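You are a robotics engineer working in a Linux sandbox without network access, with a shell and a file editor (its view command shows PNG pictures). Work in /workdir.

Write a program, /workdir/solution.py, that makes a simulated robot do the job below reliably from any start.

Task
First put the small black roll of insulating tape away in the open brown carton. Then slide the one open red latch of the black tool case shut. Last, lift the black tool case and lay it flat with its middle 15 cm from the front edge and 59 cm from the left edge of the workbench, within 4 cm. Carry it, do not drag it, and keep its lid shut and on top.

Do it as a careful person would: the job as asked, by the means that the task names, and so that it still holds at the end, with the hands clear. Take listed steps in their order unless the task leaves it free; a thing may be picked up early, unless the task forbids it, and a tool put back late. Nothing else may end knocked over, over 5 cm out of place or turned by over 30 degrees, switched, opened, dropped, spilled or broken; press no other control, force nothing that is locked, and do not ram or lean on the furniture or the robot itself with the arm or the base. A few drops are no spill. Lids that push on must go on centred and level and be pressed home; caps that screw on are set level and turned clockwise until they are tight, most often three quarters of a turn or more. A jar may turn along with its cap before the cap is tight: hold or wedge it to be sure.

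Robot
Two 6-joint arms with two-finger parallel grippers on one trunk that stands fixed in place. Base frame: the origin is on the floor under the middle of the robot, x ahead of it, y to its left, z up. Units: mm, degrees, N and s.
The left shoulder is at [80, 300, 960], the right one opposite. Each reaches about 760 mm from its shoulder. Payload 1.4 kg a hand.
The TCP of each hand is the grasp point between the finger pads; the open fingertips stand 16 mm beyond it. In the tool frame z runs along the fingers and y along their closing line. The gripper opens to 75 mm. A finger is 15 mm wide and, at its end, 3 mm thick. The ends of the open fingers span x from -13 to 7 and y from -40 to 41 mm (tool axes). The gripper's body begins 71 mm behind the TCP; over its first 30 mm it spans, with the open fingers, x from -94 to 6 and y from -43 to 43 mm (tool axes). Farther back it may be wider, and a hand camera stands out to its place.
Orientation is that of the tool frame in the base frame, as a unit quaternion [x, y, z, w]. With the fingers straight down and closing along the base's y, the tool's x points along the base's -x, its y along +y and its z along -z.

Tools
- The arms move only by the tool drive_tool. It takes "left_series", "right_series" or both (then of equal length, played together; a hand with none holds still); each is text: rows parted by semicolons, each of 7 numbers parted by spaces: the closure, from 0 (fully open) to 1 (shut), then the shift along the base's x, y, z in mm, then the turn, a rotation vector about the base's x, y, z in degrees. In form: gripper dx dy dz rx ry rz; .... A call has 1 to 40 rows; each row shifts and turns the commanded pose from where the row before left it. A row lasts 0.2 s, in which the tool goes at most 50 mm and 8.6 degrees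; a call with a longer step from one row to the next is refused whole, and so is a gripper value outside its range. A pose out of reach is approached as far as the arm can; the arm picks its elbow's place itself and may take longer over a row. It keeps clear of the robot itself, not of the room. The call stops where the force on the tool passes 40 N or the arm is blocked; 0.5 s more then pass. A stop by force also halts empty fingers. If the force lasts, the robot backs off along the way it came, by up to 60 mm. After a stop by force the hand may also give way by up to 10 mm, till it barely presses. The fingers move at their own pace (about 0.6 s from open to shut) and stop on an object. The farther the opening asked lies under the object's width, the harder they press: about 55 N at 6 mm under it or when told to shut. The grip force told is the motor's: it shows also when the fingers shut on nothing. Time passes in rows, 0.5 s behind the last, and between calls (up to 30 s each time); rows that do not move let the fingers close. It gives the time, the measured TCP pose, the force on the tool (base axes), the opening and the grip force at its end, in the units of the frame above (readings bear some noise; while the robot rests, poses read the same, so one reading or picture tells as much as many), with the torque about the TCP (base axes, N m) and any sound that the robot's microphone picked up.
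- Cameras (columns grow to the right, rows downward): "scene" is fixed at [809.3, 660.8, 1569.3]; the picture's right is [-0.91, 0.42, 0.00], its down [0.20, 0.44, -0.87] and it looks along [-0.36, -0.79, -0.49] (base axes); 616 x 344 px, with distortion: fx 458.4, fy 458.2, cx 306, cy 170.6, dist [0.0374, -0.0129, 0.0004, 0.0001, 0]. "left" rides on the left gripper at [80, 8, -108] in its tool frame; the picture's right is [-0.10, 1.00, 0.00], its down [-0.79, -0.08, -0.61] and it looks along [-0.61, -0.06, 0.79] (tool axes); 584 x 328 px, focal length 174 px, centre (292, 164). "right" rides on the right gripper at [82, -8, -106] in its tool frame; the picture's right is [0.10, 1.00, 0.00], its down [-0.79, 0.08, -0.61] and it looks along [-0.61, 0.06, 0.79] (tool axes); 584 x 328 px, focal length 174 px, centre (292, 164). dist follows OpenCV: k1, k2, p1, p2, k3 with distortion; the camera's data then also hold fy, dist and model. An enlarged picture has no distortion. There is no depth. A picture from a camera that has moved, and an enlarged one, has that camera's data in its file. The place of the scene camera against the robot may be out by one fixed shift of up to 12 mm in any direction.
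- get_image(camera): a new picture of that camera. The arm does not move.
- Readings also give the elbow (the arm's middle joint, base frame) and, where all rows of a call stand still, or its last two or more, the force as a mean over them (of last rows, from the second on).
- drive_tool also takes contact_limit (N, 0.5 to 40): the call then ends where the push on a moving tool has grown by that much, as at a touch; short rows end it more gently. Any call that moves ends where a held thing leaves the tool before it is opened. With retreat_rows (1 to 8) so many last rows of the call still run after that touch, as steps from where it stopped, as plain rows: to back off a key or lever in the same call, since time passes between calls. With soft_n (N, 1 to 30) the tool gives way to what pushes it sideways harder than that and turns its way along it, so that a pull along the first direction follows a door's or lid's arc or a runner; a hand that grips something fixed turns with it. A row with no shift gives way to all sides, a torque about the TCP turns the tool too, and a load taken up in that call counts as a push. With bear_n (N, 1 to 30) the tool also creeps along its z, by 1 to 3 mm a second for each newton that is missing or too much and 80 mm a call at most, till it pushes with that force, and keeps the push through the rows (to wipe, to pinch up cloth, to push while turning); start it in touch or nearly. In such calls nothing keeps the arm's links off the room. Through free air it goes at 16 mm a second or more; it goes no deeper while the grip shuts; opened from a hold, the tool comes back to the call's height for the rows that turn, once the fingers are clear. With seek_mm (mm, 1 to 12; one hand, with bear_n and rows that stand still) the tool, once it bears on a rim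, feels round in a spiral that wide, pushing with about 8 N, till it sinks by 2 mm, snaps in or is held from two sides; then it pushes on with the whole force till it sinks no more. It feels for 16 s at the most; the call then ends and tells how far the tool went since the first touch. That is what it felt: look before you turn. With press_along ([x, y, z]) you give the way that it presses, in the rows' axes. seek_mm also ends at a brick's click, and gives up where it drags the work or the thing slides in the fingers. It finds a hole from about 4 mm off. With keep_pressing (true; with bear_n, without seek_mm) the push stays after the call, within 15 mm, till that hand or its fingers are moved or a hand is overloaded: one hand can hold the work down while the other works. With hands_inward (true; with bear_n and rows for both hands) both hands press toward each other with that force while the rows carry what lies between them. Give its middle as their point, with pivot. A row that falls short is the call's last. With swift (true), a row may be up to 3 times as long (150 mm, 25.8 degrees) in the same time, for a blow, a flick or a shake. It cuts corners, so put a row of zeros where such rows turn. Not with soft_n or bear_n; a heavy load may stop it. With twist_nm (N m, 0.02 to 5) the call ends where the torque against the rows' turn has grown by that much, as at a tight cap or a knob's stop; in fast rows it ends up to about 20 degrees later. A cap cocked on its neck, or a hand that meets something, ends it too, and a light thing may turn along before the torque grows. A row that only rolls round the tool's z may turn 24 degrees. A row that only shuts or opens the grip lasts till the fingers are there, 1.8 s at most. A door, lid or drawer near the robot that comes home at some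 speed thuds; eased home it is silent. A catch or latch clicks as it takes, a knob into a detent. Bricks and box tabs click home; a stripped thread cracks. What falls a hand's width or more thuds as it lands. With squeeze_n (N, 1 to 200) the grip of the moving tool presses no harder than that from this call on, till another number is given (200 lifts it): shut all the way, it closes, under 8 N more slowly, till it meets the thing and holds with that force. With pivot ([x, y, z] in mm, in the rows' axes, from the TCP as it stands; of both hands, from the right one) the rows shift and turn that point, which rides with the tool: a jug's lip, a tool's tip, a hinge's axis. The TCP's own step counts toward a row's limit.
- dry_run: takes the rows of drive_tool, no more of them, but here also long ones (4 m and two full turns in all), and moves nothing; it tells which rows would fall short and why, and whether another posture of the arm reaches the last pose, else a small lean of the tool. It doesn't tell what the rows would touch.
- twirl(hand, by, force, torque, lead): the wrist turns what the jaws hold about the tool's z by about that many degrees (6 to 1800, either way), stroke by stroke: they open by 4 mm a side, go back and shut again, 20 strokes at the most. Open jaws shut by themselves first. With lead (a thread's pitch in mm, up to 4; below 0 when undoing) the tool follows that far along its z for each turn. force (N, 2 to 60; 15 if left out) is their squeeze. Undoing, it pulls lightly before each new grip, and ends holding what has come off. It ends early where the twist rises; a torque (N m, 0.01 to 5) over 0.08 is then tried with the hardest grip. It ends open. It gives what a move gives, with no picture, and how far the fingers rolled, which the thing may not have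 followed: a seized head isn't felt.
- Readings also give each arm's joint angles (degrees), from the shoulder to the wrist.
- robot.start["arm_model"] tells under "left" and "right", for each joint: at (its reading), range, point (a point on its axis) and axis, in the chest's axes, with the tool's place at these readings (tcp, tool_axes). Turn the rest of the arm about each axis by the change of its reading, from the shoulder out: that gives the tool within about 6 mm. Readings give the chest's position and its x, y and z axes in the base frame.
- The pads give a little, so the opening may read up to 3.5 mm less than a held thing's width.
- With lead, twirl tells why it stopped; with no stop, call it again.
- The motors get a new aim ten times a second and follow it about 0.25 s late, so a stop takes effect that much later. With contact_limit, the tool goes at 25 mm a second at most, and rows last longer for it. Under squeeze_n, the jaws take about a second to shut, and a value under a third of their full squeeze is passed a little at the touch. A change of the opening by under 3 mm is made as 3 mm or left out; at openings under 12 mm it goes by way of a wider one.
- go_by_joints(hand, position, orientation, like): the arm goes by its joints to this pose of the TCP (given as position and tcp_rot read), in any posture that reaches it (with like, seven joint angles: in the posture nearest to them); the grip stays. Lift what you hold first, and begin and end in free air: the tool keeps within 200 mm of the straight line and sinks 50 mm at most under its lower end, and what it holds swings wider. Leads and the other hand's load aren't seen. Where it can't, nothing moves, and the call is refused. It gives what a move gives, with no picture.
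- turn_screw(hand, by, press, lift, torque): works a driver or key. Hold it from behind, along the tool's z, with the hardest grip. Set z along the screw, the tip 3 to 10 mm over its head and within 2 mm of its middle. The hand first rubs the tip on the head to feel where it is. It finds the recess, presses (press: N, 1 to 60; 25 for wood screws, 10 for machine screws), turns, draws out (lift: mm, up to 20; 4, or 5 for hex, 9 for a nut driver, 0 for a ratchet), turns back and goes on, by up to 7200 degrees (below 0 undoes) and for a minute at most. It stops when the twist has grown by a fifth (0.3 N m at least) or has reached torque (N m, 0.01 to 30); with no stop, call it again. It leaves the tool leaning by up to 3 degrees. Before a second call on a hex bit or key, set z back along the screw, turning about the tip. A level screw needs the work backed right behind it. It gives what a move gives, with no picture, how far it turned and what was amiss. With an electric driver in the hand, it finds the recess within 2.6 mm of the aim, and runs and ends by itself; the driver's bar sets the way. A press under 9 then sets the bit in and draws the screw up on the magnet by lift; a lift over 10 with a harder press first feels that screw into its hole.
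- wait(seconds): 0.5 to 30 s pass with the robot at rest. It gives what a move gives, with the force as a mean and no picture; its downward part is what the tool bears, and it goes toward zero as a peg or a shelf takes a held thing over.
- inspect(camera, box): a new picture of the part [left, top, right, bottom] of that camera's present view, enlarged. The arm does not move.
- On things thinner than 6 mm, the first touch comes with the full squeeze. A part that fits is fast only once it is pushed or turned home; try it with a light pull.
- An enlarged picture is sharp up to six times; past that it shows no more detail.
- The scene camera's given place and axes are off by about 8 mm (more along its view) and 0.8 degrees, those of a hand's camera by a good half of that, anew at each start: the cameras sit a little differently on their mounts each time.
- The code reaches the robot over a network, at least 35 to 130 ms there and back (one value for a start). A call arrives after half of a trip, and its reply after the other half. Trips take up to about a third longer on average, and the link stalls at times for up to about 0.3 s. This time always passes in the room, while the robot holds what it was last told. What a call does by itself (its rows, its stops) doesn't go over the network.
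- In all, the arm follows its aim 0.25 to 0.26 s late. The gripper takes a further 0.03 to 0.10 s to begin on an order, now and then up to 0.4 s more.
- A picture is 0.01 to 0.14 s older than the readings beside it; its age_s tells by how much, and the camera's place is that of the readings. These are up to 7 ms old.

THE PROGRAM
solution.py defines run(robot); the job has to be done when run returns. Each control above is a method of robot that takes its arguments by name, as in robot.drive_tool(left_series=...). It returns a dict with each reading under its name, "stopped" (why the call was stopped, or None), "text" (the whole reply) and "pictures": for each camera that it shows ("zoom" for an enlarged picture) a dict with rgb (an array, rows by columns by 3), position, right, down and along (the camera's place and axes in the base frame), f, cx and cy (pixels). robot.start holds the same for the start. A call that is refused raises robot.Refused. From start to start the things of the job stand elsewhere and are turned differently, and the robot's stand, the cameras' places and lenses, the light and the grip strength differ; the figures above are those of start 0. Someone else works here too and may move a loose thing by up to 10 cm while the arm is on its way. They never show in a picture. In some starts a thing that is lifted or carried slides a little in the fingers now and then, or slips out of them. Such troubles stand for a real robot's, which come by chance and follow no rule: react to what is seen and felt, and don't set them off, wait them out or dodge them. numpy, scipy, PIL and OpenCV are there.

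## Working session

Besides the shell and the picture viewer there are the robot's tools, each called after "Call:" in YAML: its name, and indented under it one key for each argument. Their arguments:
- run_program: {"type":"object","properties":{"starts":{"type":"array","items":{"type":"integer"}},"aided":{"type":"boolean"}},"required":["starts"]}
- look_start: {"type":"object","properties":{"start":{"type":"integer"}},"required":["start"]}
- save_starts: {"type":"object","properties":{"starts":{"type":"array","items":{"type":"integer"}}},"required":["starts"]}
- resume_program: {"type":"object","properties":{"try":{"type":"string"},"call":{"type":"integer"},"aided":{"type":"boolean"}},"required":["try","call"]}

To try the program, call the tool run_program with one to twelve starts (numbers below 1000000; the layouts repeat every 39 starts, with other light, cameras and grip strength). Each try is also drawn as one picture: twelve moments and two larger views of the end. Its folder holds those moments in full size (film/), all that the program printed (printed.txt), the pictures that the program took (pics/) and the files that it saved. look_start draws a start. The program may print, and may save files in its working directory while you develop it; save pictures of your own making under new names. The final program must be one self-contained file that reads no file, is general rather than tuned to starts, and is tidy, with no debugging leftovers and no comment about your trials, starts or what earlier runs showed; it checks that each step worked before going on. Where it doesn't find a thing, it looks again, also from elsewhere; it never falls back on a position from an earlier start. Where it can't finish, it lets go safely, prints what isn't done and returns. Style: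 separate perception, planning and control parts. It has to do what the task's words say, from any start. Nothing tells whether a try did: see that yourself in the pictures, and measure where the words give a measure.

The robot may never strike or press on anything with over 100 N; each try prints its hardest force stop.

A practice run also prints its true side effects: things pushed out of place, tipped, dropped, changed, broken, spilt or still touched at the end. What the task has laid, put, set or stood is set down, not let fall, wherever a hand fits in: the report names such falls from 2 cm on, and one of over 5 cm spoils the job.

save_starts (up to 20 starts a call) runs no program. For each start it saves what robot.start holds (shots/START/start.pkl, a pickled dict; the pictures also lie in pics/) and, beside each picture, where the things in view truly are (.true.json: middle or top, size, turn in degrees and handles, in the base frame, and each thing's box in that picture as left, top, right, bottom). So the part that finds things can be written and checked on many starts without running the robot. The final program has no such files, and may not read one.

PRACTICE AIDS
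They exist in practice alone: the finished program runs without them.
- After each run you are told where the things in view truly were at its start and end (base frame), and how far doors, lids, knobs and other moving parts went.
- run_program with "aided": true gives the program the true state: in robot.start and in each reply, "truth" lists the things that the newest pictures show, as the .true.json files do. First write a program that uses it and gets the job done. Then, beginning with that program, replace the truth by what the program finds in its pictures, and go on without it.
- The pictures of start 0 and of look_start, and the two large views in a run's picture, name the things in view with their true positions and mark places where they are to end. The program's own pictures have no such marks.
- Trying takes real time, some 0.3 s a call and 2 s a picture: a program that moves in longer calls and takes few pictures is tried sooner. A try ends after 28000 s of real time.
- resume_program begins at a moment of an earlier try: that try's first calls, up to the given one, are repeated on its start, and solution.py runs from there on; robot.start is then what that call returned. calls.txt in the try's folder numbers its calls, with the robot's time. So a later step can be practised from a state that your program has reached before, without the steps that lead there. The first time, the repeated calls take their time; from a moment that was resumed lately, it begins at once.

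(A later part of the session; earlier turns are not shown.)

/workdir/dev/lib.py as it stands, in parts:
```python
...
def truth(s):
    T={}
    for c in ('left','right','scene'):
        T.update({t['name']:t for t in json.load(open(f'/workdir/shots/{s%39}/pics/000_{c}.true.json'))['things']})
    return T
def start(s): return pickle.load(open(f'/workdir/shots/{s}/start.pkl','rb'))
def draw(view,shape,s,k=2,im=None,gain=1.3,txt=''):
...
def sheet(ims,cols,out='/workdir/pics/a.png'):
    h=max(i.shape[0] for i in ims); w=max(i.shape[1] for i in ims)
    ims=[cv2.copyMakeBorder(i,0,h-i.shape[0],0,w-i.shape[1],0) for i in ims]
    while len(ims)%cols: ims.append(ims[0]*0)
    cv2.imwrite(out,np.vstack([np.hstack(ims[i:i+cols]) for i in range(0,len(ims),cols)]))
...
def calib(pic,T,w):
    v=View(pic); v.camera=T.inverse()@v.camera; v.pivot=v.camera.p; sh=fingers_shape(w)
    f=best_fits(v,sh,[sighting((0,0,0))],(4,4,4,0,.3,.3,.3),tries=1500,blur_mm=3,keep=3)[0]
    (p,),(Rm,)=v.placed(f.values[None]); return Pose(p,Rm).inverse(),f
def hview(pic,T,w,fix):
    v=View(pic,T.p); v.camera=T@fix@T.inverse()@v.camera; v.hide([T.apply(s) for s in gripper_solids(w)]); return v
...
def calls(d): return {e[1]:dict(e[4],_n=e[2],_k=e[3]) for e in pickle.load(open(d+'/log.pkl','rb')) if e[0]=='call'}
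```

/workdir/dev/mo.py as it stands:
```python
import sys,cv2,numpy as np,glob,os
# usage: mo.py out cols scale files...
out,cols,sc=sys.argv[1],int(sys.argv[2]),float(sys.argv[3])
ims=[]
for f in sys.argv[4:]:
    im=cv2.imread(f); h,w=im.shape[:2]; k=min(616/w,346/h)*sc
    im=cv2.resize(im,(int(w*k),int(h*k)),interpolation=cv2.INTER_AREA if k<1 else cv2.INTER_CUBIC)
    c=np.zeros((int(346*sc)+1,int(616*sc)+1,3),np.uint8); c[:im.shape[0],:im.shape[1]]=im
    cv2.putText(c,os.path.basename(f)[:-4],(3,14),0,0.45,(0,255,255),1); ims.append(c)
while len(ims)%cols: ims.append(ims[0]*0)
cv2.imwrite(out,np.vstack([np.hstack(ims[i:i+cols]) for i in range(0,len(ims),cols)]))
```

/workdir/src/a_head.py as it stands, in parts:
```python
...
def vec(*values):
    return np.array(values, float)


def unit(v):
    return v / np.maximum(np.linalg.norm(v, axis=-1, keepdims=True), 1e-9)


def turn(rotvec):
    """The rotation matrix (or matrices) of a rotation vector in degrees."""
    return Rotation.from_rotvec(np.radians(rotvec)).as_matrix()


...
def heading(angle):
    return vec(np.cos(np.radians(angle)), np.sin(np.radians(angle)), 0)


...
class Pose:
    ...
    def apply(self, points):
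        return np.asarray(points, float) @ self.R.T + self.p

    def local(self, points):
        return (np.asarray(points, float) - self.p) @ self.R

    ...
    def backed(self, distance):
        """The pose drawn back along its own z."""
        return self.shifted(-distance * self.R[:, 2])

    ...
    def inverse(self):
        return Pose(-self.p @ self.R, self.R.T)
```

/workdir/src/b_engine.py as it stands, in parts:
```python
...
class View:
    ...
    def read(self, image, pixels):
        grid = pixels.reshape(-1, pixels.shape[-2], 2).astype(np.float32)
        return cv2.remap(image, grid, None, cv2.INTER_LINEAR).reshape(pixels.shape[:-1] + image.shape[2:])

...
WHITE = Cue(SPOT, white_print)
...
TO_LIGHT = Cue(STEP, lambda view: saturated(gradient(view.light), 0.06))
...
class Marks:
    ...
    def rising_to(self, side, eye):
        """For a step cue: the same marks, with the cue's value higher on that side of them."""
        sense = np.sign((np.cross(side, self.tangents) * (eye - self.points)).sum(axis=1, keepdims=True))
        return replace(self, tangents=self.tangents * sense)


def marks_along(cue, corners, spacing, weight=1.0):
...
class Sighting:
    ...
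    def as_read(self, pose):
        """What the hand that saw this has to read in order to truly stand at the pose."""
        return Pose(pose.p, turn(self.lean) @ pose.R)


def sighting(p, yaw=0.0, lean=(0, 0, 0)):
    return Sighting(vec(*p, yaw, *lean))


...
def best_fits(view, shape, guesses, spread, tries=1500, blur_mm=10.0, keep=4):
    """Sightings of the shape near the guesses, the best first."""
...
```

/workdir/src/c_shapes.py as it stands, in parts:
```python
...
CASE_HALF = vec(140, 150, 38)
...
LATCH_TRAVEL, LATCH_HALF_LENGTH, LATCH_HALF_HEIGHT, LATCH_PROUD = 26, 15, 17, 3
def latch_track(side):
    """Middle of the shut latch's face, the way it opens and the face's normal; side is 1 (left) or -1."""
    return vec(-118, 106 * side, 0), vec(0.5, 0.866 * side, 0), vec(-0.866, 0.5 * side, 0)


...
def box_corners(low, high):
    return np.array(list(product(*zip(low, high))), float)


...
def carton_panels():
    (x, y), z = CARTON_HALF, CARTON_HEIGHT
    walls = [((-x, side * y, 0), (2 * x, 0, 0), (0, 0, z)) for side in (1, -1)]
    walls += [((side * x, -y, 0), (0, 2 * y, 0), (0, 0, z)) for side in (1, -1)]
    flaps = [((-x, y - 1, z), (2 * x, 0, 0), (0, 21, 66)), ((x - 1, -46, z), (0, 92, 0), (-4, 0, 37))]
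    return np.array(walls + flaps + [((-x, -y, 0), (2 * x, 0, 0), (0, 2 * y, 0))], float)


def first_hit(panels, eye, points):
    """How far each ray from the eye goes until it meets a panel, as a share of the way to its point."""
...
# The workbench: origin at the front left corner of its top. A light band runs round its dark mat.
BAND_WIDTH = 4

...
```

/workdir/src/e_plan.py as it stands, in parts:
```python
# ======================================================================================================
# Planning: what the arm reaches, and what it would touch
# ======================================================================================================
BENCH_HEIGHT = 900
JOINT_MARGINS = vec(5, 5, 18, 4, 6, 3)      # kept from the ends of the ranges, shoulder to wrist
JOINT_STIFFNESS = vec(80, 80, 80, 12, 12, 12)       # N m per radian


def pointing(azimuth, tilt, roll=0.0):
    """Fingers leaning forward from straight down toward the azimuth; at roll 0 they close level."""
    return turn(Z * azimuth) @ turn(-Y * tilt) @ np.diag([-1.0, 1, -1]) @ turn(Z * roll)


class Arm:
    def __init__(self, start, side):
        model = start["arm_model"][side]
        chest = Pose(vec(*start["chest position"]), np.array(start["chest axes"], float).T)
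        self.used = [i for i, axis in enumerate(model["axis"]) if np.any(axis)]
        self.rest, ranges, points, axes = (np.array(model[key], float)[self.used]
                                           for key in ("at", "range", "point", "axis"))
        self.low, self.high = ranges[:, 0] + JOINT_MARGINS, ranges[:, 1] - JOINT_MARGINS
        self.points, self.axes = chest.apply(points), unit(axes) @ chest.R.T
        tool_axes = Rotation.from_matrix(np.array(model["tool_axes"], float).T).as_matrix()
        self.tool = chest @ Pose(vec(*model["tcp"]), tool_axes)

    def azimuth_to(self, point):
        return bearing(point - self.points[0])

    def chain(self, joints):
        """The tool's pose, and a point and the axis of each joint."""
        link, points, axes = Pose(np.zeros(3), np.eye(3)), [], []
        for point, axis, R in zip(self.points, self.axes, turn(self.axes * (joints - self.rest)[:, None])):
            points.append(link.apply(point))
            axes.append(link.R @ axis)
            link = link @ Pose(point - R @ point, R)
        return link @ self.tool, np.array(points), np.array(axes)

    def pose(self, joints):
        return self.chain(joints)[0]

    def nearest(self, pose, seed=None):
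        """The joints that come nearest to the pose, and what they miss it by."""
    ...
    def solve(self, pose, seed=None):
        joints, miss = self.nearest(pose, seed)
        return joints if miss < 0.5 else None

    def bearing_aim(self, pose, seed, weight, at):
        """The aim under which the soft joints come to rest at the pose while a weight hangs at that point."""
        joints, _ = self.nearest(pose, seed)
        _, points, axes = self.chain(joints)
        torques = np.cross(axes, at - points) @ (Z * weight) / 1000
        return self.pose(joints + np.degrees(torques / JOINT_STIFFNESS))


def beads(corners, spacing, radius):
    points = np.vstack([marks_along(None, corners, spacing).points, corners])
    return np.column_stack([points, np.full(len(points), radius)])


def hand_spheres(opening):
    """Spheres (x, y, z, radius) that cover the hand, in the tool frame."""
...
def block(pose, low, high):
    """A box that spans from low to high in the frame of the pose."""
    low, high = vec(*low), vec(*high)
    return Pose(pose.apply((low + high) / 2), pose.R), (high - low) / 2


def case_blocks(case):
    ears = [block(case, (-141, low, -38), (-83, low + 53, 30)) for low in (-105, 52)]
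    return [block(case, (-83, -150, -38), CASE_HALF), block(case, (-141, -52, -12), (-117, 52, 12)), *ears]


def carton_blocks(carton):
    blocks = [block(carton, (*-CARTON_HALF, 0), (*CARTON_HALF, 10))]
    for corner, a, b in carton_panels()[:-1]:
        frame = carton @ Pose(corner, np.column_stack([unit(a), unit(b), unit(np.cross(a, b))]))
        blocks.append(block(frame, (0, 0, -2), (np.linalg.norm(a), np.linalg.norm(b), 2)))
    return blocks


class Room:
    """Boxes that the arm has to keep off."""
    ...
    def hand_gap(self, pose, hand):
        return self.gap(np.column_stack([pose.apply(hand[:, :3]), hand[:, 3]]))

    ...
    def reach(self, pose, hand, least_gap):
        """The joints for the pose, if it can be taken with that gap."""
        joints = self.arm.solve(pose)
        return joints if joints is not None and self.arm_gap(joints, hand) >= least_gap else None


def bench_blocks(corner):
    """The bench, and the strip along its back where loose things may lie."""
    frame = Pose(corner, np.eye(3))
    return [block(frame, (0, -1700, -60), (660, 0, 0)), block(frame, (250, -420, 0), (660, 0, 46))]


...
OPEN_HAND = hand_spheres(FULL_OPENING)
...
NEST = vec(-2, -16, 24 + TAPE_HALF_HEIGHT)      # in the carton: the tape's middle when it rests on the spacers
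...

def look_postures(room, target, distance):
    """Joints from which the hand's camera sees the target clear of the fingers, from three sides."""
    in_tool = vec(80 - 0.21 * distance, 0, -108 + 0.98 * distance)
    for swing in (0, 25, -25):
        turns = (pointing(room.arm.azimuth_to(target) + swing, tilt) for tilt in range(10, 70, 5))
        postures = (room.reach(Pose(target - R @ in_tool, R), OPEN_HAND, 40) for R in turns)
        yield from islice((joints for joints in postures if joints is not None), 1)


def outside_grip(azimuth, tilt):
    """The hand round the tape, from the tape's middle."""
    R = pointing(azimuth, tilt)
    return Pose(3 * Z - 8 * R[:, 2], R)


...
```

Call:
run_program:
  starts: [39,42,40]
  aided: true

```text
start 39: the program ran to its end; ended at 61 s after 43 calls; force stops 0; side effects: none; picture: runs/019_start39/film.png
truly, at the start (base frame, mm): insulating tape roll middle [670.0, -420.0, 984.0], turned -90.0 degrees; small carton middle [441.0, 16.0, 934.0], turned -178.0 degrees; left case latch middle [561.0, -258.0, 938.0], slid to 26.0 (shut 0.0, open 26.0); tool case middle [663.0, -385.0, 919.0], turned -90.0 degrees; workbench top top [680.0, -660.0, 900.0], turned -90.0 degrees; cable scrap middle [622.0, 471.0, 904.0], turned -50.0 degrees; side carton flap middle [394.0, 15.0, 986.0], turned to 0.0 degrees (shut -130.0, open 80.0); back carton flap middle [443.0, -48.0, 1001.0], turned to -0.0 degrees (shut -100.0, open 104.0); right case latch middle [548.0, -489.0, 938.0], slid to 0.0 (shut 0.0, open 26.0); cable scrap middle [683.0, 490.0, 904.0], turned -90.0 degrees; tool case lid middle [665.0, -385.0, 962.0], turned to -0.0 degrees (shut 0.0, open 175.0); wired control panel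 middle [696.0, -83.0, 922.0], turned -90.0 degrees; flux pen middle [641.0, -601.0, 910.0], turned 138.0 degrees
truly, at the end (base frame, mm): insulating tape roll middle [669.0, -421.0, 984.0], turned -89.0 degrees; small carton middle [441.0, 16.0, 934.0], turned -178.0 degrees; left case latch middle [546.0, -283.0, 938.0], slid to -0.0 (shut 0.0, open 26.0); tool case middle [662.0, -386.0, 919.0], turned -89.0 degrees; tool case lid middle [664.0, -386.0, 962.0], turned to -0.0 degrees (shut 0.0, open 175.0); right case latch middle [548.0, -492.0, 938.0], slid to 0.0 (shut 0.0, open 26.0); back carton flap middle [443.0, -48.0, 1001.0], turned to -0.0 degrees (shut -100.0, open 104.0); wired control panel middle [696.0, -83.0, 922.0], turned -90.0 degrees; brass spacer middle [443.0, 16.0, 914.0], turned -158.0 degrees; side carton flap middle [394.0, 15.0, 986.0], turned to 0.0 degrees (shut -130.0, open 80.0); cable scrap middle [622.0, 471.0, 904.0], turned -50.0 degrees; terminal block middle [900.0, -279.0, 907.0], turned -72.0 degrees; lamp lower arm middle [830.0, -117.0, 1137.0], turned to -0.0 degrees (shut -3.0, open 45.0); drill battery middle [788.0, -597.0, 922.0], turned -123.0 degrees
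truly, parts that move: left case latch slides from 0 (shut) to 26 (open) mm: 26 at the start, -0 to 26 on the way, -0 at the end; side carton flap turns from -130 (shut) to 80 (open) degrees: 0 at the start, 0 to 0 on the way, 0 at the end; back carton flap turns from -100 (shut) to 104 (open) degrees: -0 at the start, -0 to -0 on the way, -0 at the end; right case latch slides from 0 (shut) to 26 (open) mm: 0 at the start, 0 to 0 on the way, 0 at the end; tool case lid turns from 0 (shut) to 175 (open) degrees: -0 at the start, -0 to -0 on the way, -0 at the end; lamp upper arm turns from -30 (shut) to 50 (open) degrees: -0 at the start, -0 to -0 on the way, -0 at the end; drill trigger slides from 0 (shut) to 8 (open) mm: -0 at the start, -0 to -0 on the way, -0 at the end; lamp lower arm turns from -3 (shut) to 45 (open) degrees: -0 at the start, -0 to -0 on the way, -0 at the end
 #15 latch m0.37 [-3, 3, -4] y-0 [2.2, 2.0, -0.5]
 #18 latch m0.43 [-4, 3, -5] y-0 [2.2, 2.0, -0.5]
near a4.2 b7.5 z-2 lag -3 0 F 2 -1 26.0 [663.0, -385.0] -90.0
in a0.6 b5.1 z-4 lag 1 -2 F -2 3 26.0 [663.0, -385.0] -90.0
in a0.2 b1.7 z-6 lag 1 -2 F -3 4 26.0 [663.0, -385.0] -90.0
in a0.5 b-2.4 z-5 lag 1 -2 F -5 6 26.0 [663.0, -385.0] -90.0
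in a1.3 b-3.4 z-7 lag 0 -5 F -3 6 26.0 [663.0, -385.0] -90.0
slide a-0.6 b-5.0 z-9 lag -11 -3 F 5 -2 25.8 [663.0, -385.0] -90.0
slide a-3.8 b-4.5 z-8 lag -20 -4 F 7 -3 24.6 [663.0, -386.0] -90.0
slide a-22.7 b-4.0 z-8 lag -14 -4 F 6 -2 5.4 [663.0, -386.0] -90.0
 #38 heard click
slide a-29.2 b-4.1 z-8 lag -21 -4 F 7 -3 -0.0 [662.0, -386.0] -90.0
off a-30.9 b19.2 z-11 lag 2 2 F 1 -3 -0.0 [662.0, -386.0] -89.0

start 42: the program ran to its end; ended at 61 s after 40 calls; force stops 0; side effects: none; picture: runs/019_start42/film.png
truly, at the start (base frame, mm): insulating tape roll middle [670.0, -420.0, 984.0], turned -90.0 degrees; small carton middle [509.0, 30.0, 934.0], turned -35.0 degrees; left case latch middle [561.0, -258.0, 938.0], slid to 26.0 (shut 0.0, open 26.0); tool case middle [663.0, -385.0, 919.0], turned -90.0 degrees; workbench top top [680.0, -660.0, 900.0], turned -90.0 degrees; cable scrap middle [622.0, 471.0, 904.0], turned -50.0 degrees; brass spacer middle [477.0, 28.0, 914.0], turned -35.0 degrees; back carton flap middle [546.0, 83.0, 1001.0], turned to -0.0 degrees (shut -100.0, open 104.0); right case latch middle [548.0, -489.0, 938.0], slid to 0.0 (shut 0.0, open 26.0); brass spacer middle [515.0, 2.0, 914.0], turned 5.0 degrees; cable scrap middle [683.0, 490.0, 904.0], turned -90.0 degrees; side carton flap middle [547.0, 3.0, 986.0], turned to 0.0 degrees (shut -130.0, open 80.0); tool case lid middle [665.0, -385.0, 962.0], turned to -0.0 degrees (shut 0.0, open 175.0); wired control panel middle [696.0, -83.0, 922.0], turned -90.0 degrees; flux pen middle [641.0, -601.0, 910.0], turned 138.0 degrees
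truly, at the end (base frame, mm): insulating tape roll middle [670.0, -420.0, 984.0], turned -90.0 degrees; small carton middle [509.0, 30.0, 934.0], turned -35.0 degrees; left case latch middle [561.0, -259.0, 938.0], slid to 25.8 (shut 0.0, open 26.0); tool case middle [663.0, -385.0, 919.0], turned -90.0 degrees; workbench top top [680.0, -660.0, 900.0], turned -90.0 degrees; tool case lid middle [665.0, -385.0, 962.0], turned to -0.0 degrees (shut 0.0, open 175.0); wired control panel middle [696.0, -83.0, 922.0], turned -90.0 degrees; brass spacer middle [515.0, 2.0, 914.0], turned 5.0 degrees; side carton flap middle [547.0, 3.0, 986.0], turned to 0.0 degrees (shut -130.0, open 80.0); back carton flap middle [546.0, 83.0, 1001.0], turned to -0.0 degrees (shut -100.0, open 104.0); brass spacer middle [477.0, 28.0, 914.0], turned -35.0 degrees; flux pen middle [641.0, -601.0, 910.0], turned 138.0 degrees; cable scrap middle [622.0, 471.0, 904.0], turned -50.0 degrees; flux pen cap middle [636.0, -633.0, 910.0], turned 99.0 degrees; terminal block middle [900.0, -279.0, 907.0], turned -72.0 degrees; lamp lower arm middle [830.0, -117.0, 1137.0], turned to -0.0 degrees (shut -3.0, open 45.0)
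truly, parts that move: left case latch slides from 0 (shut) to 26 (open) mm: 26 at the start, 25.8 to 26 on the way, 25.8 at the end; back carton flap turns from -100 (shut) to 104 (open) degrees: -0 at the start, -0 to -0 on the way, -0 at the end; right case latch slides from 0 (shut) to 26 (open) mm: 0 at the start, 0 to 0 on the way, 0 at the end; side carton flap turns from -130 (shut) to 80 (open) degrees: 0 at the start, 0 to 0 on the way, 0 at the end; tool case lid turns from 0 (shut) to 175 (open) degrees: -0 at the start, -0 to -0 on the way, -0 at the end; lamp lower arm turns from -3 (shut) to 45 (open) degrees: -0 at the start, -0 to -0 on the way, -0 at the end; lamp swivel turns from -100 (shut) to 5 (open) degrees: -0 at the start, -0 to -0 on the way, -0 at the end; lamp upper arm turns from -30 (shut) to 50 (open) degrees: -0 at the start, -0 to -0 on the way, -0 at the end
 #14 latch m0.53 [-4, 7, 9] y0 [-1.1, -1.1, 0.9]
 #17 latch m0.35 [-5, 6, 9] y0 [-1.0, -1.1, 0.9]
near a3.2 b7.4 z-0 lag 2 -4 F -4 6 26.0 [663.0, -385.0] -90.0
in a3.4 b2.8 z1 lag 2 -3 F -4 7 26.0 [663.0, -385.0] -90.0
in a4.5 b-1.0 z2 lag 1 -3 F -4 7 26.0 [663.0, -385.0] -90.0
in a4.4 b-1.2 z1 lag 1 -7 F -3 6 26.0 [663.0, -385.0] -90.0
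in a4.1 b-1.5 z1 lag 2 -10 F -3 6 26.0 [663.0, -385.0] -90.0
slide a2.6 b-1.7 z2 lag -10 -10 F 5 -3 26.0 [663.0, -385.0] -90.0
slide a-4.8 b-1.1 z1 lag -15 -11 F 4 -1 25.8 [663.0, -385.0] -90.0
slide a-19.5 b-1.4 z1 lag -13 -10 F 3 2 25.8 [663.0, -385.0] -90.0
slide a-35.2 b-4.1 z-2 lag -11 -8 F 4 -2 25.8 [663.0, -385.0] -90.0
off a-37.1 b17.4 z-4 lag 2 4 F 3 -7 25.8 [663.0, -385.0] -90.0

start 40: the program ran to its end; ended at 58 s after 40 calls; force stops 0; side effects: none; picture: runs/019_start40/film.png
truly, at the start (base frame, mm): insulating tape roll middle [620.0, -370.0, 984.0], turned -90.0 degrees; small carton middle [483.0, -3.0, 934.0], turned -91.0 degrees; left case latch middle [511.0, -208.0, 938.0], slid to 26.0 (shut 0.0, open 26.0); tool case middle [613.0, -335.0, 919.0], turned -90.0 degrees; right case latch middle [498.0, -439.0, 938.0], slid to 0.0 (shut 0.0, open 26.0); cable scrap middle [572.0, 521.0, 904.0], turned -50.0 degrees; brass spacer middle [463.0, -24.0, 914.0], turned -51.0 degrees; back carton flap middle [547.0, -4.0, 1001.0], turned to -0.0 degrees (shut -100.0, open 104.0); side carton flap middle [482.0, -50.0, 986.0], turned to 0.0 degrees (shut -130.0, open 80.0); tool case lid middle [615.0, -335.0, 962.0], turned to -0.0 degrees (shut 0.0, open 175.0); ball bearing middle [630.0, -636.0, 905.0], turned -90.0 degrees
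truly, at the end (base frame, mm): insulating tape roll middle [620.0, -370.0, 984.0], turned -90.0 degrees; small carton middle [483.0, -3.0, 934.0], turned -91.0 degrees; left case latch middle [498.0, -231.0, 938.0], slid to -0.0 (shut 0.0, open 26.0); tool case middle [613.0, -335.0, 919.0], turned -90.0 degrees; side carton flap middle [482.0, -50.0, 986.0], turned to 0.0 degrees (shut -130.0, open 80.0); tool case lid middle [615.0, -335.0, 962.0], turned to -0.0 degrees (shut 0.0, open 175.0); brass spacer middle [463.0, -24.0, 914.0], turned -51.0 degrees; back carton flap middle [547.0, -4.0, 1001.0], turned to -0.0 degrees (shut -100.0, open 104.0); wired control panel middle [646.0, -33.0, 922.0], turned -90.0 degrees; cable scrap middle [572.0, 521.0, 904.0], turned -50.0 degrees; terminal block middle [850.0, -229.0, 907.0], turned -72.0 degrees; lamp lower arm middle [780.0, -67.0, 1137.0], turned to -0.0 degrees (shut -3.0, open 45.0); cable scrap middle [633.0, 540.0, 904.0], turned -90.0 degrees; left battery release tab middle [755.0, -511.0, 927.0], slid to -0.0 (shut 0.0, open 3.0); drill battery middle [738.0, -547.0, 922.0], turned -123.0 degrees; cordless drill middle [750.0, -547.0, 1040.0], turned -123.0 degrees
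truly, parts that move: left case latch slides from 0 (shut) to 26 (open) mm: 26 at the start, -0 to 26 on the way, -0 at the end; right case latch slides from 0 (shut) to 26 (open) mm: 0 at the start, 0 to 0 on the way, 0 at the end; back carton flap turns from -100 (shut) to 104 (open) degrees: -0 at the start, -0 to -0 on the way, -0 at the end; side carton flap turns from -130 (shut) to 80 (open) degrees: 0 at the start, 0 to 0 on the way, 0 at the end; tool case lid turns from 0 (shut) to 175 (open) degrees: -0 at the start, -0 to -0 on the way, -0 at the end; lamp lower arm turns from -3 (shut) to 45 (open) degrees: -0 at the start, -0 to -0 on the way, -0 at the end; lamp swivel turns from -100 (shut) to 5 (open) degrees: -0 at the start, -0 to -0 on the way, -0 at the end; lamp upper arm turns from -30 (shut) to 50 (open) degrees: -0 at the start, -0 to -0 on the way, -0 at the end
 #14 latch m0.52 [0, 7, 4] y1 [-0.6, -1.0, 2.3]
 #17 latch m0.47 [1, 5, 3] y1 [-0.6, -1.2, 2.4]
near a4.4 b7.1 z-0 lag 3 -2 F -4 4 26.0 [613.0, -335.0] -90.0
in a4.7 b3.9 z1 lag 2 -2 F -3 2 26.0 [613.0, -335.0] -90.0
in a5.3 b1.6 z-1 lag 2 -4 F -6 5 26.0 [613.0, -335.0] -90.0
in a5.0 b1.0 z-3 lag 2 -7 F -3 5 26.0 [613.0, -335.0] -90.0
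in a3.7 b0.1 z-6 lag 3 -10 F -4 7 26.0 [613.0, -335.0] -90.0
slide a1.8 b-0.4 z-7 lag -7 -10 F 8 -2 26.0 [613.0, -335.0] -90.0
slide a0.6 b-0.4 z-7 lag -19 -10 F 8 -1 25.7 [613.0, -335.0] -90.0
slide a-15.4 b-0.0 z-6 lag -16 -10 F 6 0 10.0 [613.0, -335.0] -90.0
 #35 heard click
slide a-25.9 b-0.4 z-6 lag -18 -10 F 8 -0 -0.0 [613.0, -335.0] -90.0
off a-27.8 b22.3 z-9 lag 2 2 F -1 1 -0.0 [613.0, -335.0] -90.0
```

```bash
cd /workdir/dev; cat > t23.py <<'E'
exec(open('lib.py').read())
arm=Arm(start(0),'right'); hand=hand_spheres(53); O=[]
outline=[(-141,68),(-91,150),(140,150)]
cs=np.vstack([beads([(x,y,z) for x,y in outline],10,0) for z in (-30,0,30)])
seen=set()
for s in range(39):
    T=truth(s); k=T['small carton']; carton=Pose(vec(*k['centre'][:2],900),turn(Z*k['yaw'])); c=vec(*T['tool case']['centre'])+19*Z
    room=Room(arm,carton_blocks(carton)); G=Pose(vec(-127,53,-7),pointing(0,25,115))
    gc=min(room.hand_gap(Pose(c+vec(-163*f,-5*f,h),np.eye(3)),cs) for f in np.linspace(0,1,6) for h in (0,45))
    gh=min(room.hand_gap((Pose(c+vec(-163*f,-5*f,0),np.eye(3))@G).backed(b),hand) for f in np.linspace(0,1,6) for b in (0,70))
    if min(gc,gh)<50: O.append(f'{s}: case {gc:.0f} hand {gh:.0f}')
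    if tuple(c) not in seen:
        seen.add(tuple(c)); JOINT_MARGINS[:]=0; a0=Arm(start(0),'right')
        print(c,*[np.round(a0.nearest((Pose(c+d,np.eye(3))@G).backed(b))[0]).astype(int) for d,b in ((0,0),(vec(0,0,70),0),(vec(-163,-5,0),0),(vec(-163,-5,0),70))])
print(' | '.join(O))
E
python3 t23.py; python3 mo.py /workdir/pics/a.png 2 1.1 $(ls /workdir/runs/013_start39/pics/*.png | grep -v /000_ | sed -n '1p;3p;6p;7p')
```

```text
[ 663. -385.  938.] [-10  22  96  37  86 105] [-10  20  82  52  86 105] [-19 -11 133  35  82  98] [-21 -20 125  52  81  95]
[ 613. -335.  938.] [ -4  11 111  33  88 112] [ -4   8  98  49  88 112] [ -9 -27 143  39  86 107] [-10 -35 132  58  86 106]
[ 613. -385.  938.] [-12  12 109  34  85 104] [-12   9  96  50  85 104] [-24 -23 141  39  80  93] [-28 -31 130  58  79  90]
[ 613. -435.  938.] [-20  15 106  36  82  97] [-20  13  92  51  82  97] [-36 -16 136  39  76  82] [-41 -23 126  58  74  77]
[ 713. -335.  938.] [ -3  32  82  41  89 112] [ -3  31  67  57  89 112] [ -6  -3 126  32  88 110] [ -6 -12 119  48  87 109]
[ 663. -335.  938.] [ -3  21  98  36  89 112] [ -3  19  85  52  89 112] [ -7 -14 135  34  87 109] [ -8 -23 127  52  87 108]
[ 663. -435.  938.] [-17  25  92  39  83  99] [-17  23  78  54  83  99] [-29  -6 128  36  78  88] [-33 -14 120  53  77  85]
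[ 713. -385.  938.] [ -9  33  80  42  86 107] [ -9  33  64  58  86 107] [-16  -1 123  33  83 101] [-17 -10 117  49  83  99]
7: case 25 hand 67 | 19: case 24 hand 26 | 20: case 42 hand 55 | 21: case 49 hand 39 | 28: case 14 hand 63 | 32: case 35 hand 52 | 34: case 22 hand 11 | 35: case 60 hand 50 | 37: case -0 hand -5
```

View /workdir/pics/a.png

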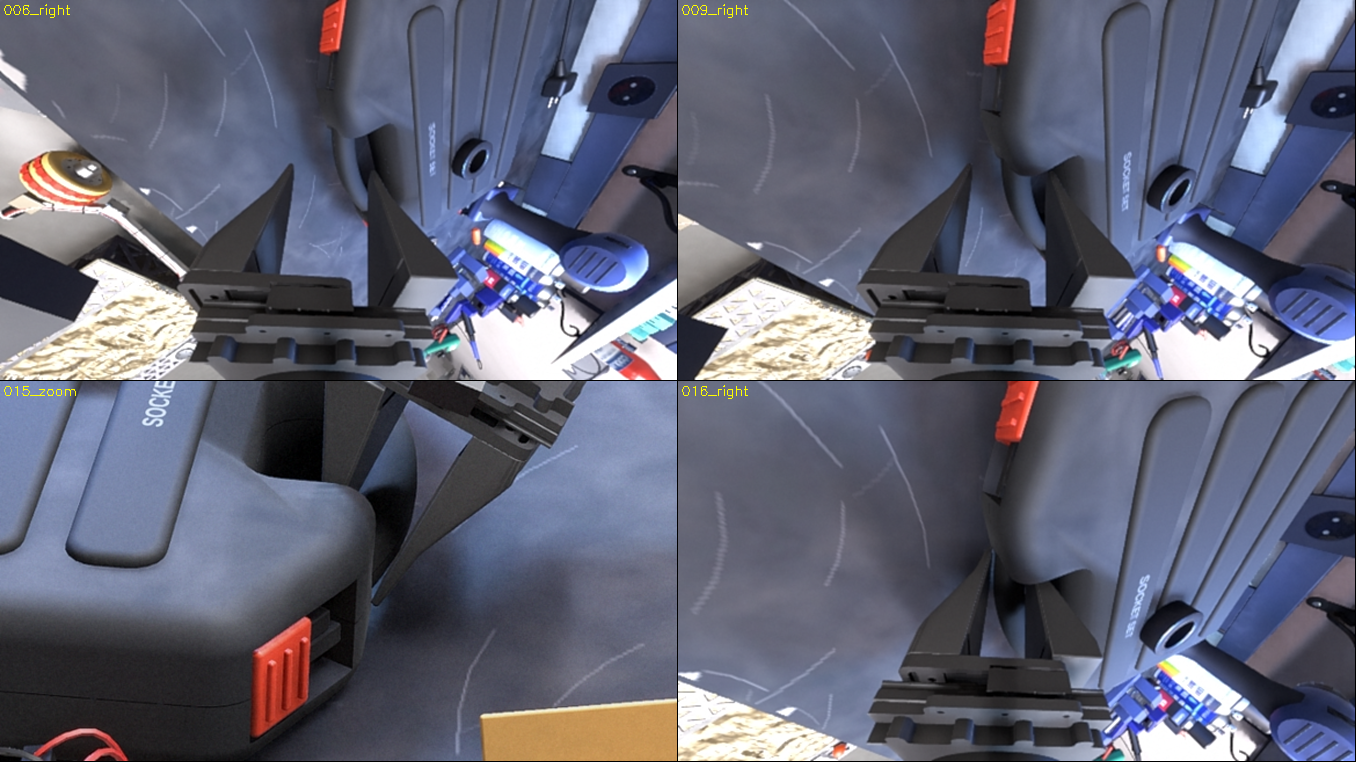

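```bash
cd /workdir; python3 - <<'E'
p='src/e_plan.py'; s=open(p).read()
s=s.replace('''    def bearing_aim(self, pose, seed, weight, at):
        """The aim under which the soft joints come to rest at the pose while a weight hangs at that point."""
        joints, _ = self.nearest(pose, seed)
        _, points, axes = self.chain(joints)
        torques = np.cross(axes, at - points) @ (Z * weight) / 1000
        return self.pose(joints + np.degrees(torques / JOINT_STIFFNESS))''','''    def straining(self, pose, force, at):
        """The aim under which the soft joints stand at the pose and exert the force at a point of the tool frame."""
        joints, _ = self.nearest(pose)
        tool, points, axes = self.chain(joints)
        torques = np.cross(axes, tool.apply(at) - points) @ force / 1000
        return pose @ tool.inverse() @ self.pose(joints + np.degrees(torques / JOINT_STIFFNESS))''')
s=s.replace('''    ears = [block(case, (-141, low, -38), (-83, low + 53, 30)) for low in (-105, 52)]
    return [block(case, (-83, -150, -38), CASE_HALF), block(case, (-141, -52, -12), (-117, 52, 12)), *ears]''',
'''    blocks = [block(case, (-83, -150, -38), CASE_HALF), block(case, (-141, -60, -12), (-117, 60, 12))]
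    for side in (1, -1):
        middle, way, normal = latch_track(side)
        ear = case @ Pose(middle, np.column_stack([way, normal, np.cross(way, normal)]))
        blocks.append(block(ear, (-42, -40, -34), (50, -LATCH_PROUD, 34)))
    return blocks''')
a=s.index('def look_postures'); b=s.index('def outside_grip')
s=s[:a]+'''def look_postures(room, target, distance):
    """Joints from which the hand's camera sees the target clear of the fingers, from several sides."""
    for swing, roll, aside in ((0, 0, 0), (0, 95, -0.45), (30, 0, 0), (0, -95, 0.45), (-30, 0, 0)):
        in_tool = vec(80, 0, -108) + distance * unit(vec(-0.21, aside, 0.98))
        turns = (pointing(room.arm.azimuth_to(target) + swing, tilt, roll) for tilt in range(10, 70, 4))
        postures = (room.reach(Pose(target - R @ in_tool, R), OPEN_HAND, 35) for R in turns)
        yield from islice((joints for joints in postures if joints is not None), 1)


'''+s[b:]
s+='''# ======================================================================================================
# Planning: how to push the latch and carry the case
# ======================================================================================================
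SHUT_HAND = hand_spheres(0)
SHUT_TIPS = box_corners((-5.5, -3, 16), (6.2, 3, 16))
CASE_OPENING = 53
CASE_GRIP = Pose(vec(-127, 53, -7), pointing(0, 25, 113))       # where the handle joins the case's left ear
GOAL = vec(150, -590, CASE_HALF[2])                             # from the bench's front left corner


def thumb_pose(side, R, along, off, up=0.0):
    """The shut fingers with their foremost corner at a place before a latch's face, from that face's middle."""
    _, way, normal = latch_track(side)
    tips = SHUT_TIPS @ R.T
    return Pose(along * way + off * normal + up * Z - tips[np.argmin(tips @ normal)], R)


def thumb_turns(room, case, latch, side):
    """Orientations of the hand, in the case's axes, with room for sliding the latch; the best first."""
    on_case = Room(room.arm, case_blocks(case.pose))
    choices = [(azimuth, 55, 0) for azimuth in (-25, -10, 5)]
    choices += product((-20, 0, 20, 40), (25, 35, 45), (-45, -70, -95, 70, 95))
    options = []
    for azimuth, tilt, roll in choices:
        R = pointing(azimuth * side, tilt, roll * side)
        poses = [latch.pose @ thumb_pose(side, R, *at) for at in ((6, 0), (-LATCH_TRAVEL, 0), (6, 22, 12))]
        if on_case.hand_gap(poses[0], SHUT_HAND[SHUT_HAND[:, 2] < 0]) > 3.5:
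            gap = min(room.hand_gap(pose, SHUT_HAND) for pose in poses)
            options.append((min(gap, 20) - abs(roll + 10) / 25 - abs(azimuth + 30) / 20, gap, poses, R))
    return (R for _, gap, poses, R in sorted(options, key=lambda option: -option[0])
            if gap > 4 and all(room.arm.solve(latch.as_read(pose)) is not None for pose in poses))


def case_goal(room, corner, yaw):
    """The case's place, moved a little way from the carton where that is close."""
    rim = [(-141, 68), (-91, 150), (140, 150)]
    case = np.vstack([beads([(x, y, z) for x, y in rim], 10, 0) for z in (-30, 0, 30, 70)])
    for shift in (0, 6, 12, 18):
        goal = Pose(corner + GOAL - shift * Y, turn(Z * yaw))
        if min(room.hand_gap(goal, case), room.hand_gap(goal @ CASE_GRIP, hand_spheres(CASE_OPENING))) > 22:
            break
    return goal


'''
open(p,'w').write(s)
E
cat > dev/t24.py <<'E'
exec(open('lib.py').read())
arm=Arm(start(0),'right'); O=[]
mid,w,n=latch_track(1)
ring=np.array([19*heading(a) for a in range(0,360,20)])+NEST+8*Z
for s in range(39):
    T=truth(s); k=T['small carton']; carton=Pose(vec(*k['centre'][:2],900),turn(Z*k['yaw'])); c=vec(*T['tool case']['centre'])+19*Z
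    B=carton_blocks(carton)+bench_blocks(vec(c[0]-313,c[1]+585,900)); room=Room(arm,B)
    latch=sighting(c+mid+26*w); Rs=list(thumb_turns(room,sighting(c),latch,1))
    names={pointing(a,t,r).round(3).tobytes():(a,t,r) for a in range(-30,45,5) for t in (25,35,45,55) for r in (0,-45,-70,-95,70,95)}
    g=min(room.hand_gap(latch.pose@thumb_pose(1,Rs[0],*at),SHUT_HAND) for at in ((6,0),(-26,0),(6,22,12))) if Rs else 0
    room=Room(arm,B+case_blocks(Pose(c,np.eye(3))))
    vis=[int(np.mean(first_hit(carton_panels(),carton.local(arm.pose(q).apply((80,-8,-108))),ring)>1)*10) for q in look_postures(room,carton.p+50*Z,280)]
    O.append(f'{s}:{len(Rs)}{names[Rs[0].round(3).tobytes()] if Rs else None}g{g:.0f} {vis}'.replace(', ',','))
print(' | '.join(O))
for q in look_postures(room,c+vec(-70,0,20),320): P=arm.pose(q); print(P.p-c,P.apply((80,-8,-108))-c,q)
E
cd dev; python3 t24.py
```

```text
0:32(-20,35,-45)g30 [6,10,3,10,0] | 1:32(-20,35,-45)g30 [10,10,0,10,6] | 2:26(0,35,-45)g25 [10,10,10,10,10] | 3:32(-20,35,-45)g30 [8,10,6,10,10] | 4:18(0,35,-45)g22 [10,10,10,10,10] | 5:32(-20,35,-45)g30 [10,10,7,10,10] | 6:31(-20,35,-45)g30 [0,10,0,10,3] | 7:20(-20,35,-45)g22 [10,10,10,10,10] | 8:32(-20,35,-45)g30 [3,10,10,10,0] | 9:32(-20,35,-45)g30 [10,10,10,10,10] | 10:32(-20,35,-45)g30 [10,10,10,10,0] | 11:31(-20,35,-45)g30 [0,10,10,10,0] | 12:34(-20,35,-45)g30 [10,10,10,10,8] | 13:31(-20,35,-45)g30 [8,10,7,10,7] | 14:25(-20,35,-45)g30 [10,10,10,10,8] | 15:32(-20,35,-45)g30 [10,10,10,10,0] | 16:32(-20,35,-45)g30 [10,10,10,10,3] | 17:34(-20,35,-45)g30 [10,10,10,10,10] | 18:31(-20,35,-45)g30 [3,10,10,10,0] | 19:1(-20,35,70)g6 [10,10,5,10,10] | 20:10(20,35,-45)g24 [10,10,10,10,10] | 21:13(0,25,-70)g20 [6,10,10,10,2] | 22:21(-20,35,-70)g21 [6,10,10,10,2] | 23:32(-20,35,-45)g30 [6,10,10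,10,3] | 24:32(-20,35,-45)g30 [7,10,10,10,7] | 25:28(-20,35,-45)g30 [5,10,6,10,6] | 26:32(-20,35,-45)g30 [7,10,10,10,0] | 27:34(-20,35,-45)g30 [10,10,10,10,1] | 28:19(0,35,-45)g25 [10,10,10,10,10] | 29:24(-20,35,-45)g30 [6,10,3,10,0] | 30:32(-20,35,-45)g30 [6,10,10,10,3] | 31:19(20,35,-45)g22 [7,10,0,10,0] | 32:27(-20,35,-45)g30 [10,10,10,10,5] | 33:29(-20,35,-45)g30 [10,10,10,10,4] | 34:27(-20,35,-70)g25 [10,10,10,10,10] | 35:11(-20,35,-45)g20 [5,10,5,10,5] | 36:12(40,45,-45)g33 [5,10,4,10,7] | 37:0Noneg0 [6,10,10,10,2] | 38:31(-20,35,-45)g30 [3,10,10,10,0]
[-185.7    6.9  189.4] [-315.5    6.7  225.3] [-3.4 31.9 32.6 77.5 90.  -0. ]
[-124.8  -27.   232.8] [-203.2   58.3  301.5] [-13.9  25.   49.5  56.   82.   88.2]
[-193.8  -61.9  171.6] [-309.4 -128.6  189.1] [-19.8  26.9  48.1  69.5  58.6 -36.1]
[-121.2   33.3  232.8] [-198.9  -41.2  313.7] [  7.   25.   49.4  56.   98.  -88.2]
[-185.5   76.3  171.6] [-301.1  143.   189.1] [ 12.9  26.8  48.2  69.4 121.4  36.1]
```

```bash
cd /workdir; python3 - <<'E'
p='src/e_plan.py'; s=open(p).read()
a=s.index('def thumb_turns'); b=s.index('def case_goal')
s=s[:a]+'''def thumb_turns(room, case, latch, side):
    """Orientations of the hand, in the case's axes, with room for sliding the latch; the best first."""
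    on_case, normal = Room(room.arm, case_blocks(case.pose)), latch_track(side)[2]
    options = []
    for azimuth, tilt, roll in product(range(-45, 76, 15), range(20, 61, 8), range(-105, 106, 15)):
        R = pointing(azimuth * side, tilt, roll)
        poses = [latch.pose @ thumb_pose(side, R, *at) for at in ((6, 0), (-LATCH_TRAVEL, 0), THUMB_NEAR)]
        facing = unit(R @ vec(80, 0, -124)) @ normal
        if facing > 0.1 and on_case.hand_gap(poses[0], SHUT_HAND[SHUT_HAND[:, 2] < 0]) > 3:
            gap = min(room.hand_gap(pose, SHUT_HAND) for pose in poses)
            options.append((min(gap, 20) + 6 * facing - 6 * R[:, 2] @ normal, gap, poses, R))
    return (R for _, gap, poses, R in sorted(options, key=lambda option: -option[0])
            if gap > 0 and all(room.arm.solve(latch.as_read(pose)) is not None for pose in poses))


'''+s[b:]
s=s.replace('CASE_OPENING = 53','THUMB_NEAR = (6, 16, 8)         # along, off and up: where the fingers wait before the latch\nCASE_OPENING = 53')
open(p,'w').write(s)
E
cat > dev/t24.py <<'E'
exec(open('lib.py').read())
arm=Arm(start(0),'right'); O=[]
mid,w,n=latch_track(1)
names={pointing(a,t,r).round(3).tobytes():(a,t,r) for a in range(-45,80,15) for t in range(20,61,8) for r in range(-105,106,15)}
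for s in (0,2,4,6,7,14,19,20,21,22,28,31,32,34,35,36,37):
    T=truth(s); k=T['small carton']; carton=Pose(vec(*k['centre'][:2],900),turn(Z*k['yaw'])); c=vec(*T['tool case']['centre'])+19*Z
    B=carton_blocks(carton)+bench_blocks(vec(c[0]-313,c[1]+585,900)); room=Room(arm,B)
    latch=sighting(c+mid+26*w); t=time.time(); Rs=list(islice(thumb_turns(room,sighting(c),latch,1),1))
    g=min(room.hand_gap(latch.pose@thumb_pose(1,Rs[0],*at),SHUT_HAND) for at in ((6,0),(-26,0),THUMB_NEAR)) if Rs else 0
    O.append(f'{s}:{names[Rs[0].round(3).tobytes()] if Rs else None}g{g:.0f} f{unit(Rs[0] @ vec(80, 0, -124))@n:.1f}'.replace(', ',','))
print(' | '.join(O),time.time()-t)
E
cd dev; python3 t24.py
```

```text
0:(-45,60,-45)g27 f1.0 | 2:(-15,52,15)g26 f1.0 | 4:(0,52,15)g25 f0.9 | 6:(-30,52,0)g25 f1.0 | 7:(-15,44,-30)g21 f0.8 | 14:(-30,52,15)g25 f1.0 | 19:(0,44,105)g16 f0.7 | 20:(15,52,0)g25 f0.7 | 21:(-15,44,-15)g19 f0.9 | 22:(-15,52,15)g24 f1.0 | 28:(0,44,-15)g28 f0.8 | 31:(-30,52,0)g25 f1.0 | 32:(-15,52,-30)g20 f0.8 | 34:(0,52,90)g22 f0.8 | 35:(-15,52,0)g20 f1.0 | 36:(-15,52,30)g22 f1.0 | 37:(-45,28,-90)g3 f0.5 0.26389646530151367
```

```bash
cd /workdir; python3 - <<'E'
p='src/e_plan.py'; s=open(p).read()
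s=s.replace("        blocks.append(block(ear, (-42, -40, -34), (50, -LATCH_PROUD, 34)))","        blocks += [block(ear, (-42, -40, -22), (50, -LATCH_PROUD, 22)), block(ear, (-38, -40, -34), (50, -9, 34))]")
s=s.replace('def thumb_pose(side, R, along, off, up=0.0):','def thumb_pose(side, R, along, off, up=6.0):').replace('THUMB_NEAR = (6, 16, 8)         # along, off and up:','THUMB_NEAR = (6, 12, 10)        # along, off and up:')
s=s.replace('product(range(-45, 76, 15), range(20, 61, 8), range(-105, 106, 15))','product(range(-70, 71, 10), range(18, 61, 6), range(-110, 111, 10))')
open(p,'w').write(s)
E
cd dev; sed -i 's/for a in range(-45,80,15) for t in range(20,61,8) for r in range(-105,106,15)/for a in range(-70,71,10) for t in range(18,61,6) for r in range(-110,111,10)/; s/(0,2,4,6,7,14,19,20,21,22,28,31,32,34,35,36,37)/(0,7,19,20,21,34,37)/' t24.py; python3 t24.py
cat >> t24.py <<'E'
for R in islice(thumb_turns(room,sighting(c),latch,1),25):
    print(names[R.round(3).tobytes()],[round(room.hand_gap(latch.pose@thumb_pose(1,R,*at),SHUT_HAND)) for at in ((6,0),(-26,0),THUMB_NEAR)],end=' ')
E
python3 t24.py | tail -1
```

```text
0:(-40,60,-30)g21 f1.0 | 7:(10,60,100)g24 f0.9 | 19:(20,60,40)g24 f0.9 | 20:(0,54,30)g21 f1.0 | 21:(-10,48,0)g21 f0.9 | 34:(0,54,90)g24 f0.9 | 37:(-60,42,-110)g9 f0.6 1.162717342376709
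(-60, 42, -110) [9, 9, 13] (-60, 36, -110) [16, 10, 19] (-50, 30, -90) [11, 9, 12] (-60, 48, -110) [3, 5, 9] (-60, 54, -40) [24, 1, 12] (0, 18, -70) [13, 8, 10] (40, 24, -20) [17, 17, 8] (-40, 30, -80) [14, 2, 12] (-50, 42, -100) [2, 1, 4] (-50, 30, -100) [23, 3, 23] (-30, 30, -60) [8, 2, 4] (40, 36, -20) [12, 15, 6] (-50, 36, -100) [13, 1, 14] (-50, 36, -90) [1, 8, 2] (10, 42, 110) [3, 9, 1] (10, 24, -50) [7, 5, 6] (0, 30, -40) [5, 3, 2] (-70, 42, 20) [15, 1, 9] (-10, 30, -60) [6, 2, 5] (-70, 36, 30) [10, 1, 3] (0, 30, -60) [4, 2, 6] (40, 30, -20) [13, 15, 4] (0, 24, -60) [11, 2, 11] (-40, 18, -110) [29, 3, 27] (-10, 18, -80) [17, 3, 14] 
```

```bash
cd /workdir; cat > dev/t25.py <<'E'
exec(open('lib.py').read())
ims=[]
for d in ('019_start39','019_start40','019_start42'):
    C=calls('/workdir/runs/'+d)
    for c,r in C.items():
        if 'left' in r.get('pictures',{}): ims.append(cv2.imdecode(r['pictures']['left']['rgb'],1)[...,::-1].copy())
C=calls('/workdir/runs/019_start39')
ims.append(cv2.imdecode(C[10]['pictures'][list(C[10]['pictures'])[0]]['rgb'],1)[...,::-1].copy())
sheet([cv2.resize(i,None,fx=1.2,fy=1.2) for i in ims],2)
E
cd dev; python3 t25.py
```

```text
(no output)
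```

View /workdir/pics/a.png

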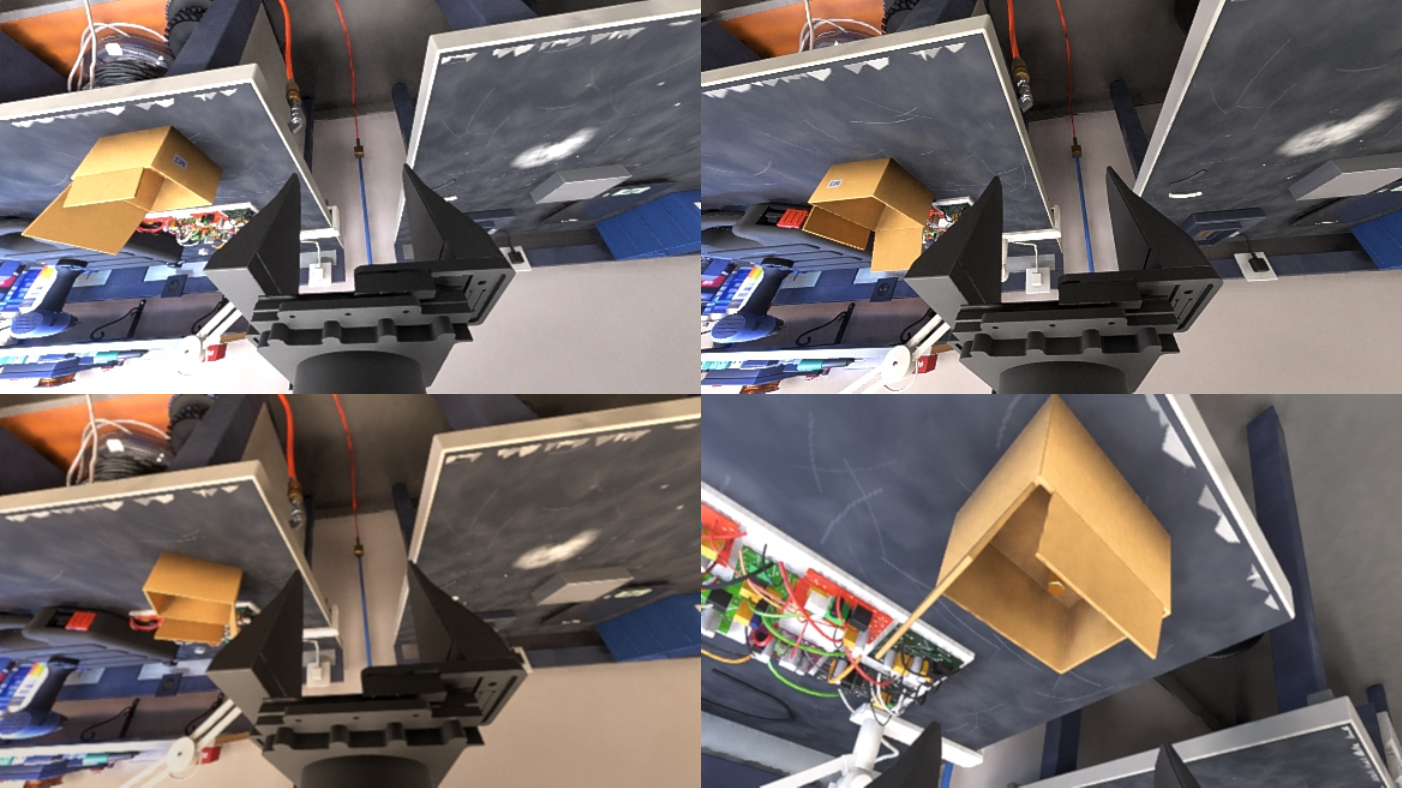

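```bash
cd /workdir; python3 - <<'E'
p='src/c_shapes.py'; s=open(p).read()
a=s.index('BAND_WIDTH = 4')
s=s[:a]+'''BAND_WIDTH, BAND_HEIGHT = 4, 26


def bench_corner_shape(eye):
    marks = []
    for outward, run, spacing in ((-X, -330 * Y, 6), (Y, 250 * X, 4)):
        inner, outer = -BAND_WIDTH * outward, -BAND_HEIGHT * (eye @ outward > 0) * Z
        for edge, to_band in ((inner, outer - inner), (outer, inner - outer)):
            marks.append(marks_along(TO_LIGHT, [edge + 0.03 * run, edge + run], spacing).rising_to(to_band, eye))
        marks.append(marks_along(WHITE, [(inner + outer) / 2, (inner + outer) / 2 + run], spacing))
    return marks


'''
open(p,'w').write(s)
E
cat > dev/t25.py <<'E'
exec(open('lib.py').read())
ims=[]
for d,s in (('019_start39',0),('019_start40',1),('019_start42',3)):
    C=calls('/workdir/runs/'+d)
    for c,r in C.items():
        if 'left_position' in r: T=tool(r,'left')
        if 'left' in r.get('pictures',{}):
            p=dict(r['pictures']['left']); p['rgb']=cv2.imdecode(p['rgb'],1); v=hview(p,T,75,calib(p,T,75)[0])
            c=np.array(truth(s)['tool case']['centre']); c=np.array([c[0]+17-330,c[1]-275+860,900])
            for BAND_HEIGHT in (22,26,30,34):
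                F=best_fits(v,bench_corner_shape,[sighting((350,200,900))],(60,60,4,.3,2,2,1),tries=3000,blur_mm=12); f=F[0]
                print(s,BAND_HEIGHT,(f.values-np.r_[c,0,0,0,0]).round(1),round(f.match,2),[round(g.match,2) for g in F[1:] if np.abs(g.p-f.p).max()>25])
                if BAND_HEIGHT==26 and s<3: ims.append(draw(v,bench_corner_shape,f,1.3,gain=1))
sheet(ims,2)
E
cd dev; python3 t25.py
```

```text
0 22 [ 0.2 17.1  2.  -0.1 -4.9  5.5 -0.6] 0.41 []
0 26 [-5.2 10.   3.4  0.1 -2.3  3.4  0.7] 0.4 []
0 30 [-7.7  3.9  1.1  0.1 -0.7  1.7  1.3] 0.43 []
0 34 [-9.8 -0.8 -2.   0.2  0.2  0.2  1.7] 0.43 []
1 22 [-2.3  9.6  4.1  0.2 -1.4  2.5  2. ] 0.44 []
1 26 [-5.2  6.   2.3  0.2 -0.3  1.   2.3] 0.47 []
1 30 [-6.9  4.  -0.3  0.2  0.1 -0.2  2.5] 0.48 [0.23]
1 34 [-8.9  3.5 -2.5  0.2  0.  -1.3  2.5] 0.48 [0.22]
3 22 [ 2.4 15.6  4.1 -0.1 -4.5  4.9 -1.2] 0.39 []
3 26 [-1.5  8.7  4.4 -0.  -2.2  3.1 -0.1] 0.39 []
3 30 [-4.5  3.5  2.3  0.  -0.8  1.3  0.5] 0.42 []
3 34 [-6.6 -1.  -0.8  0.1  0.  -0.3  0.9] 0.43 []
```

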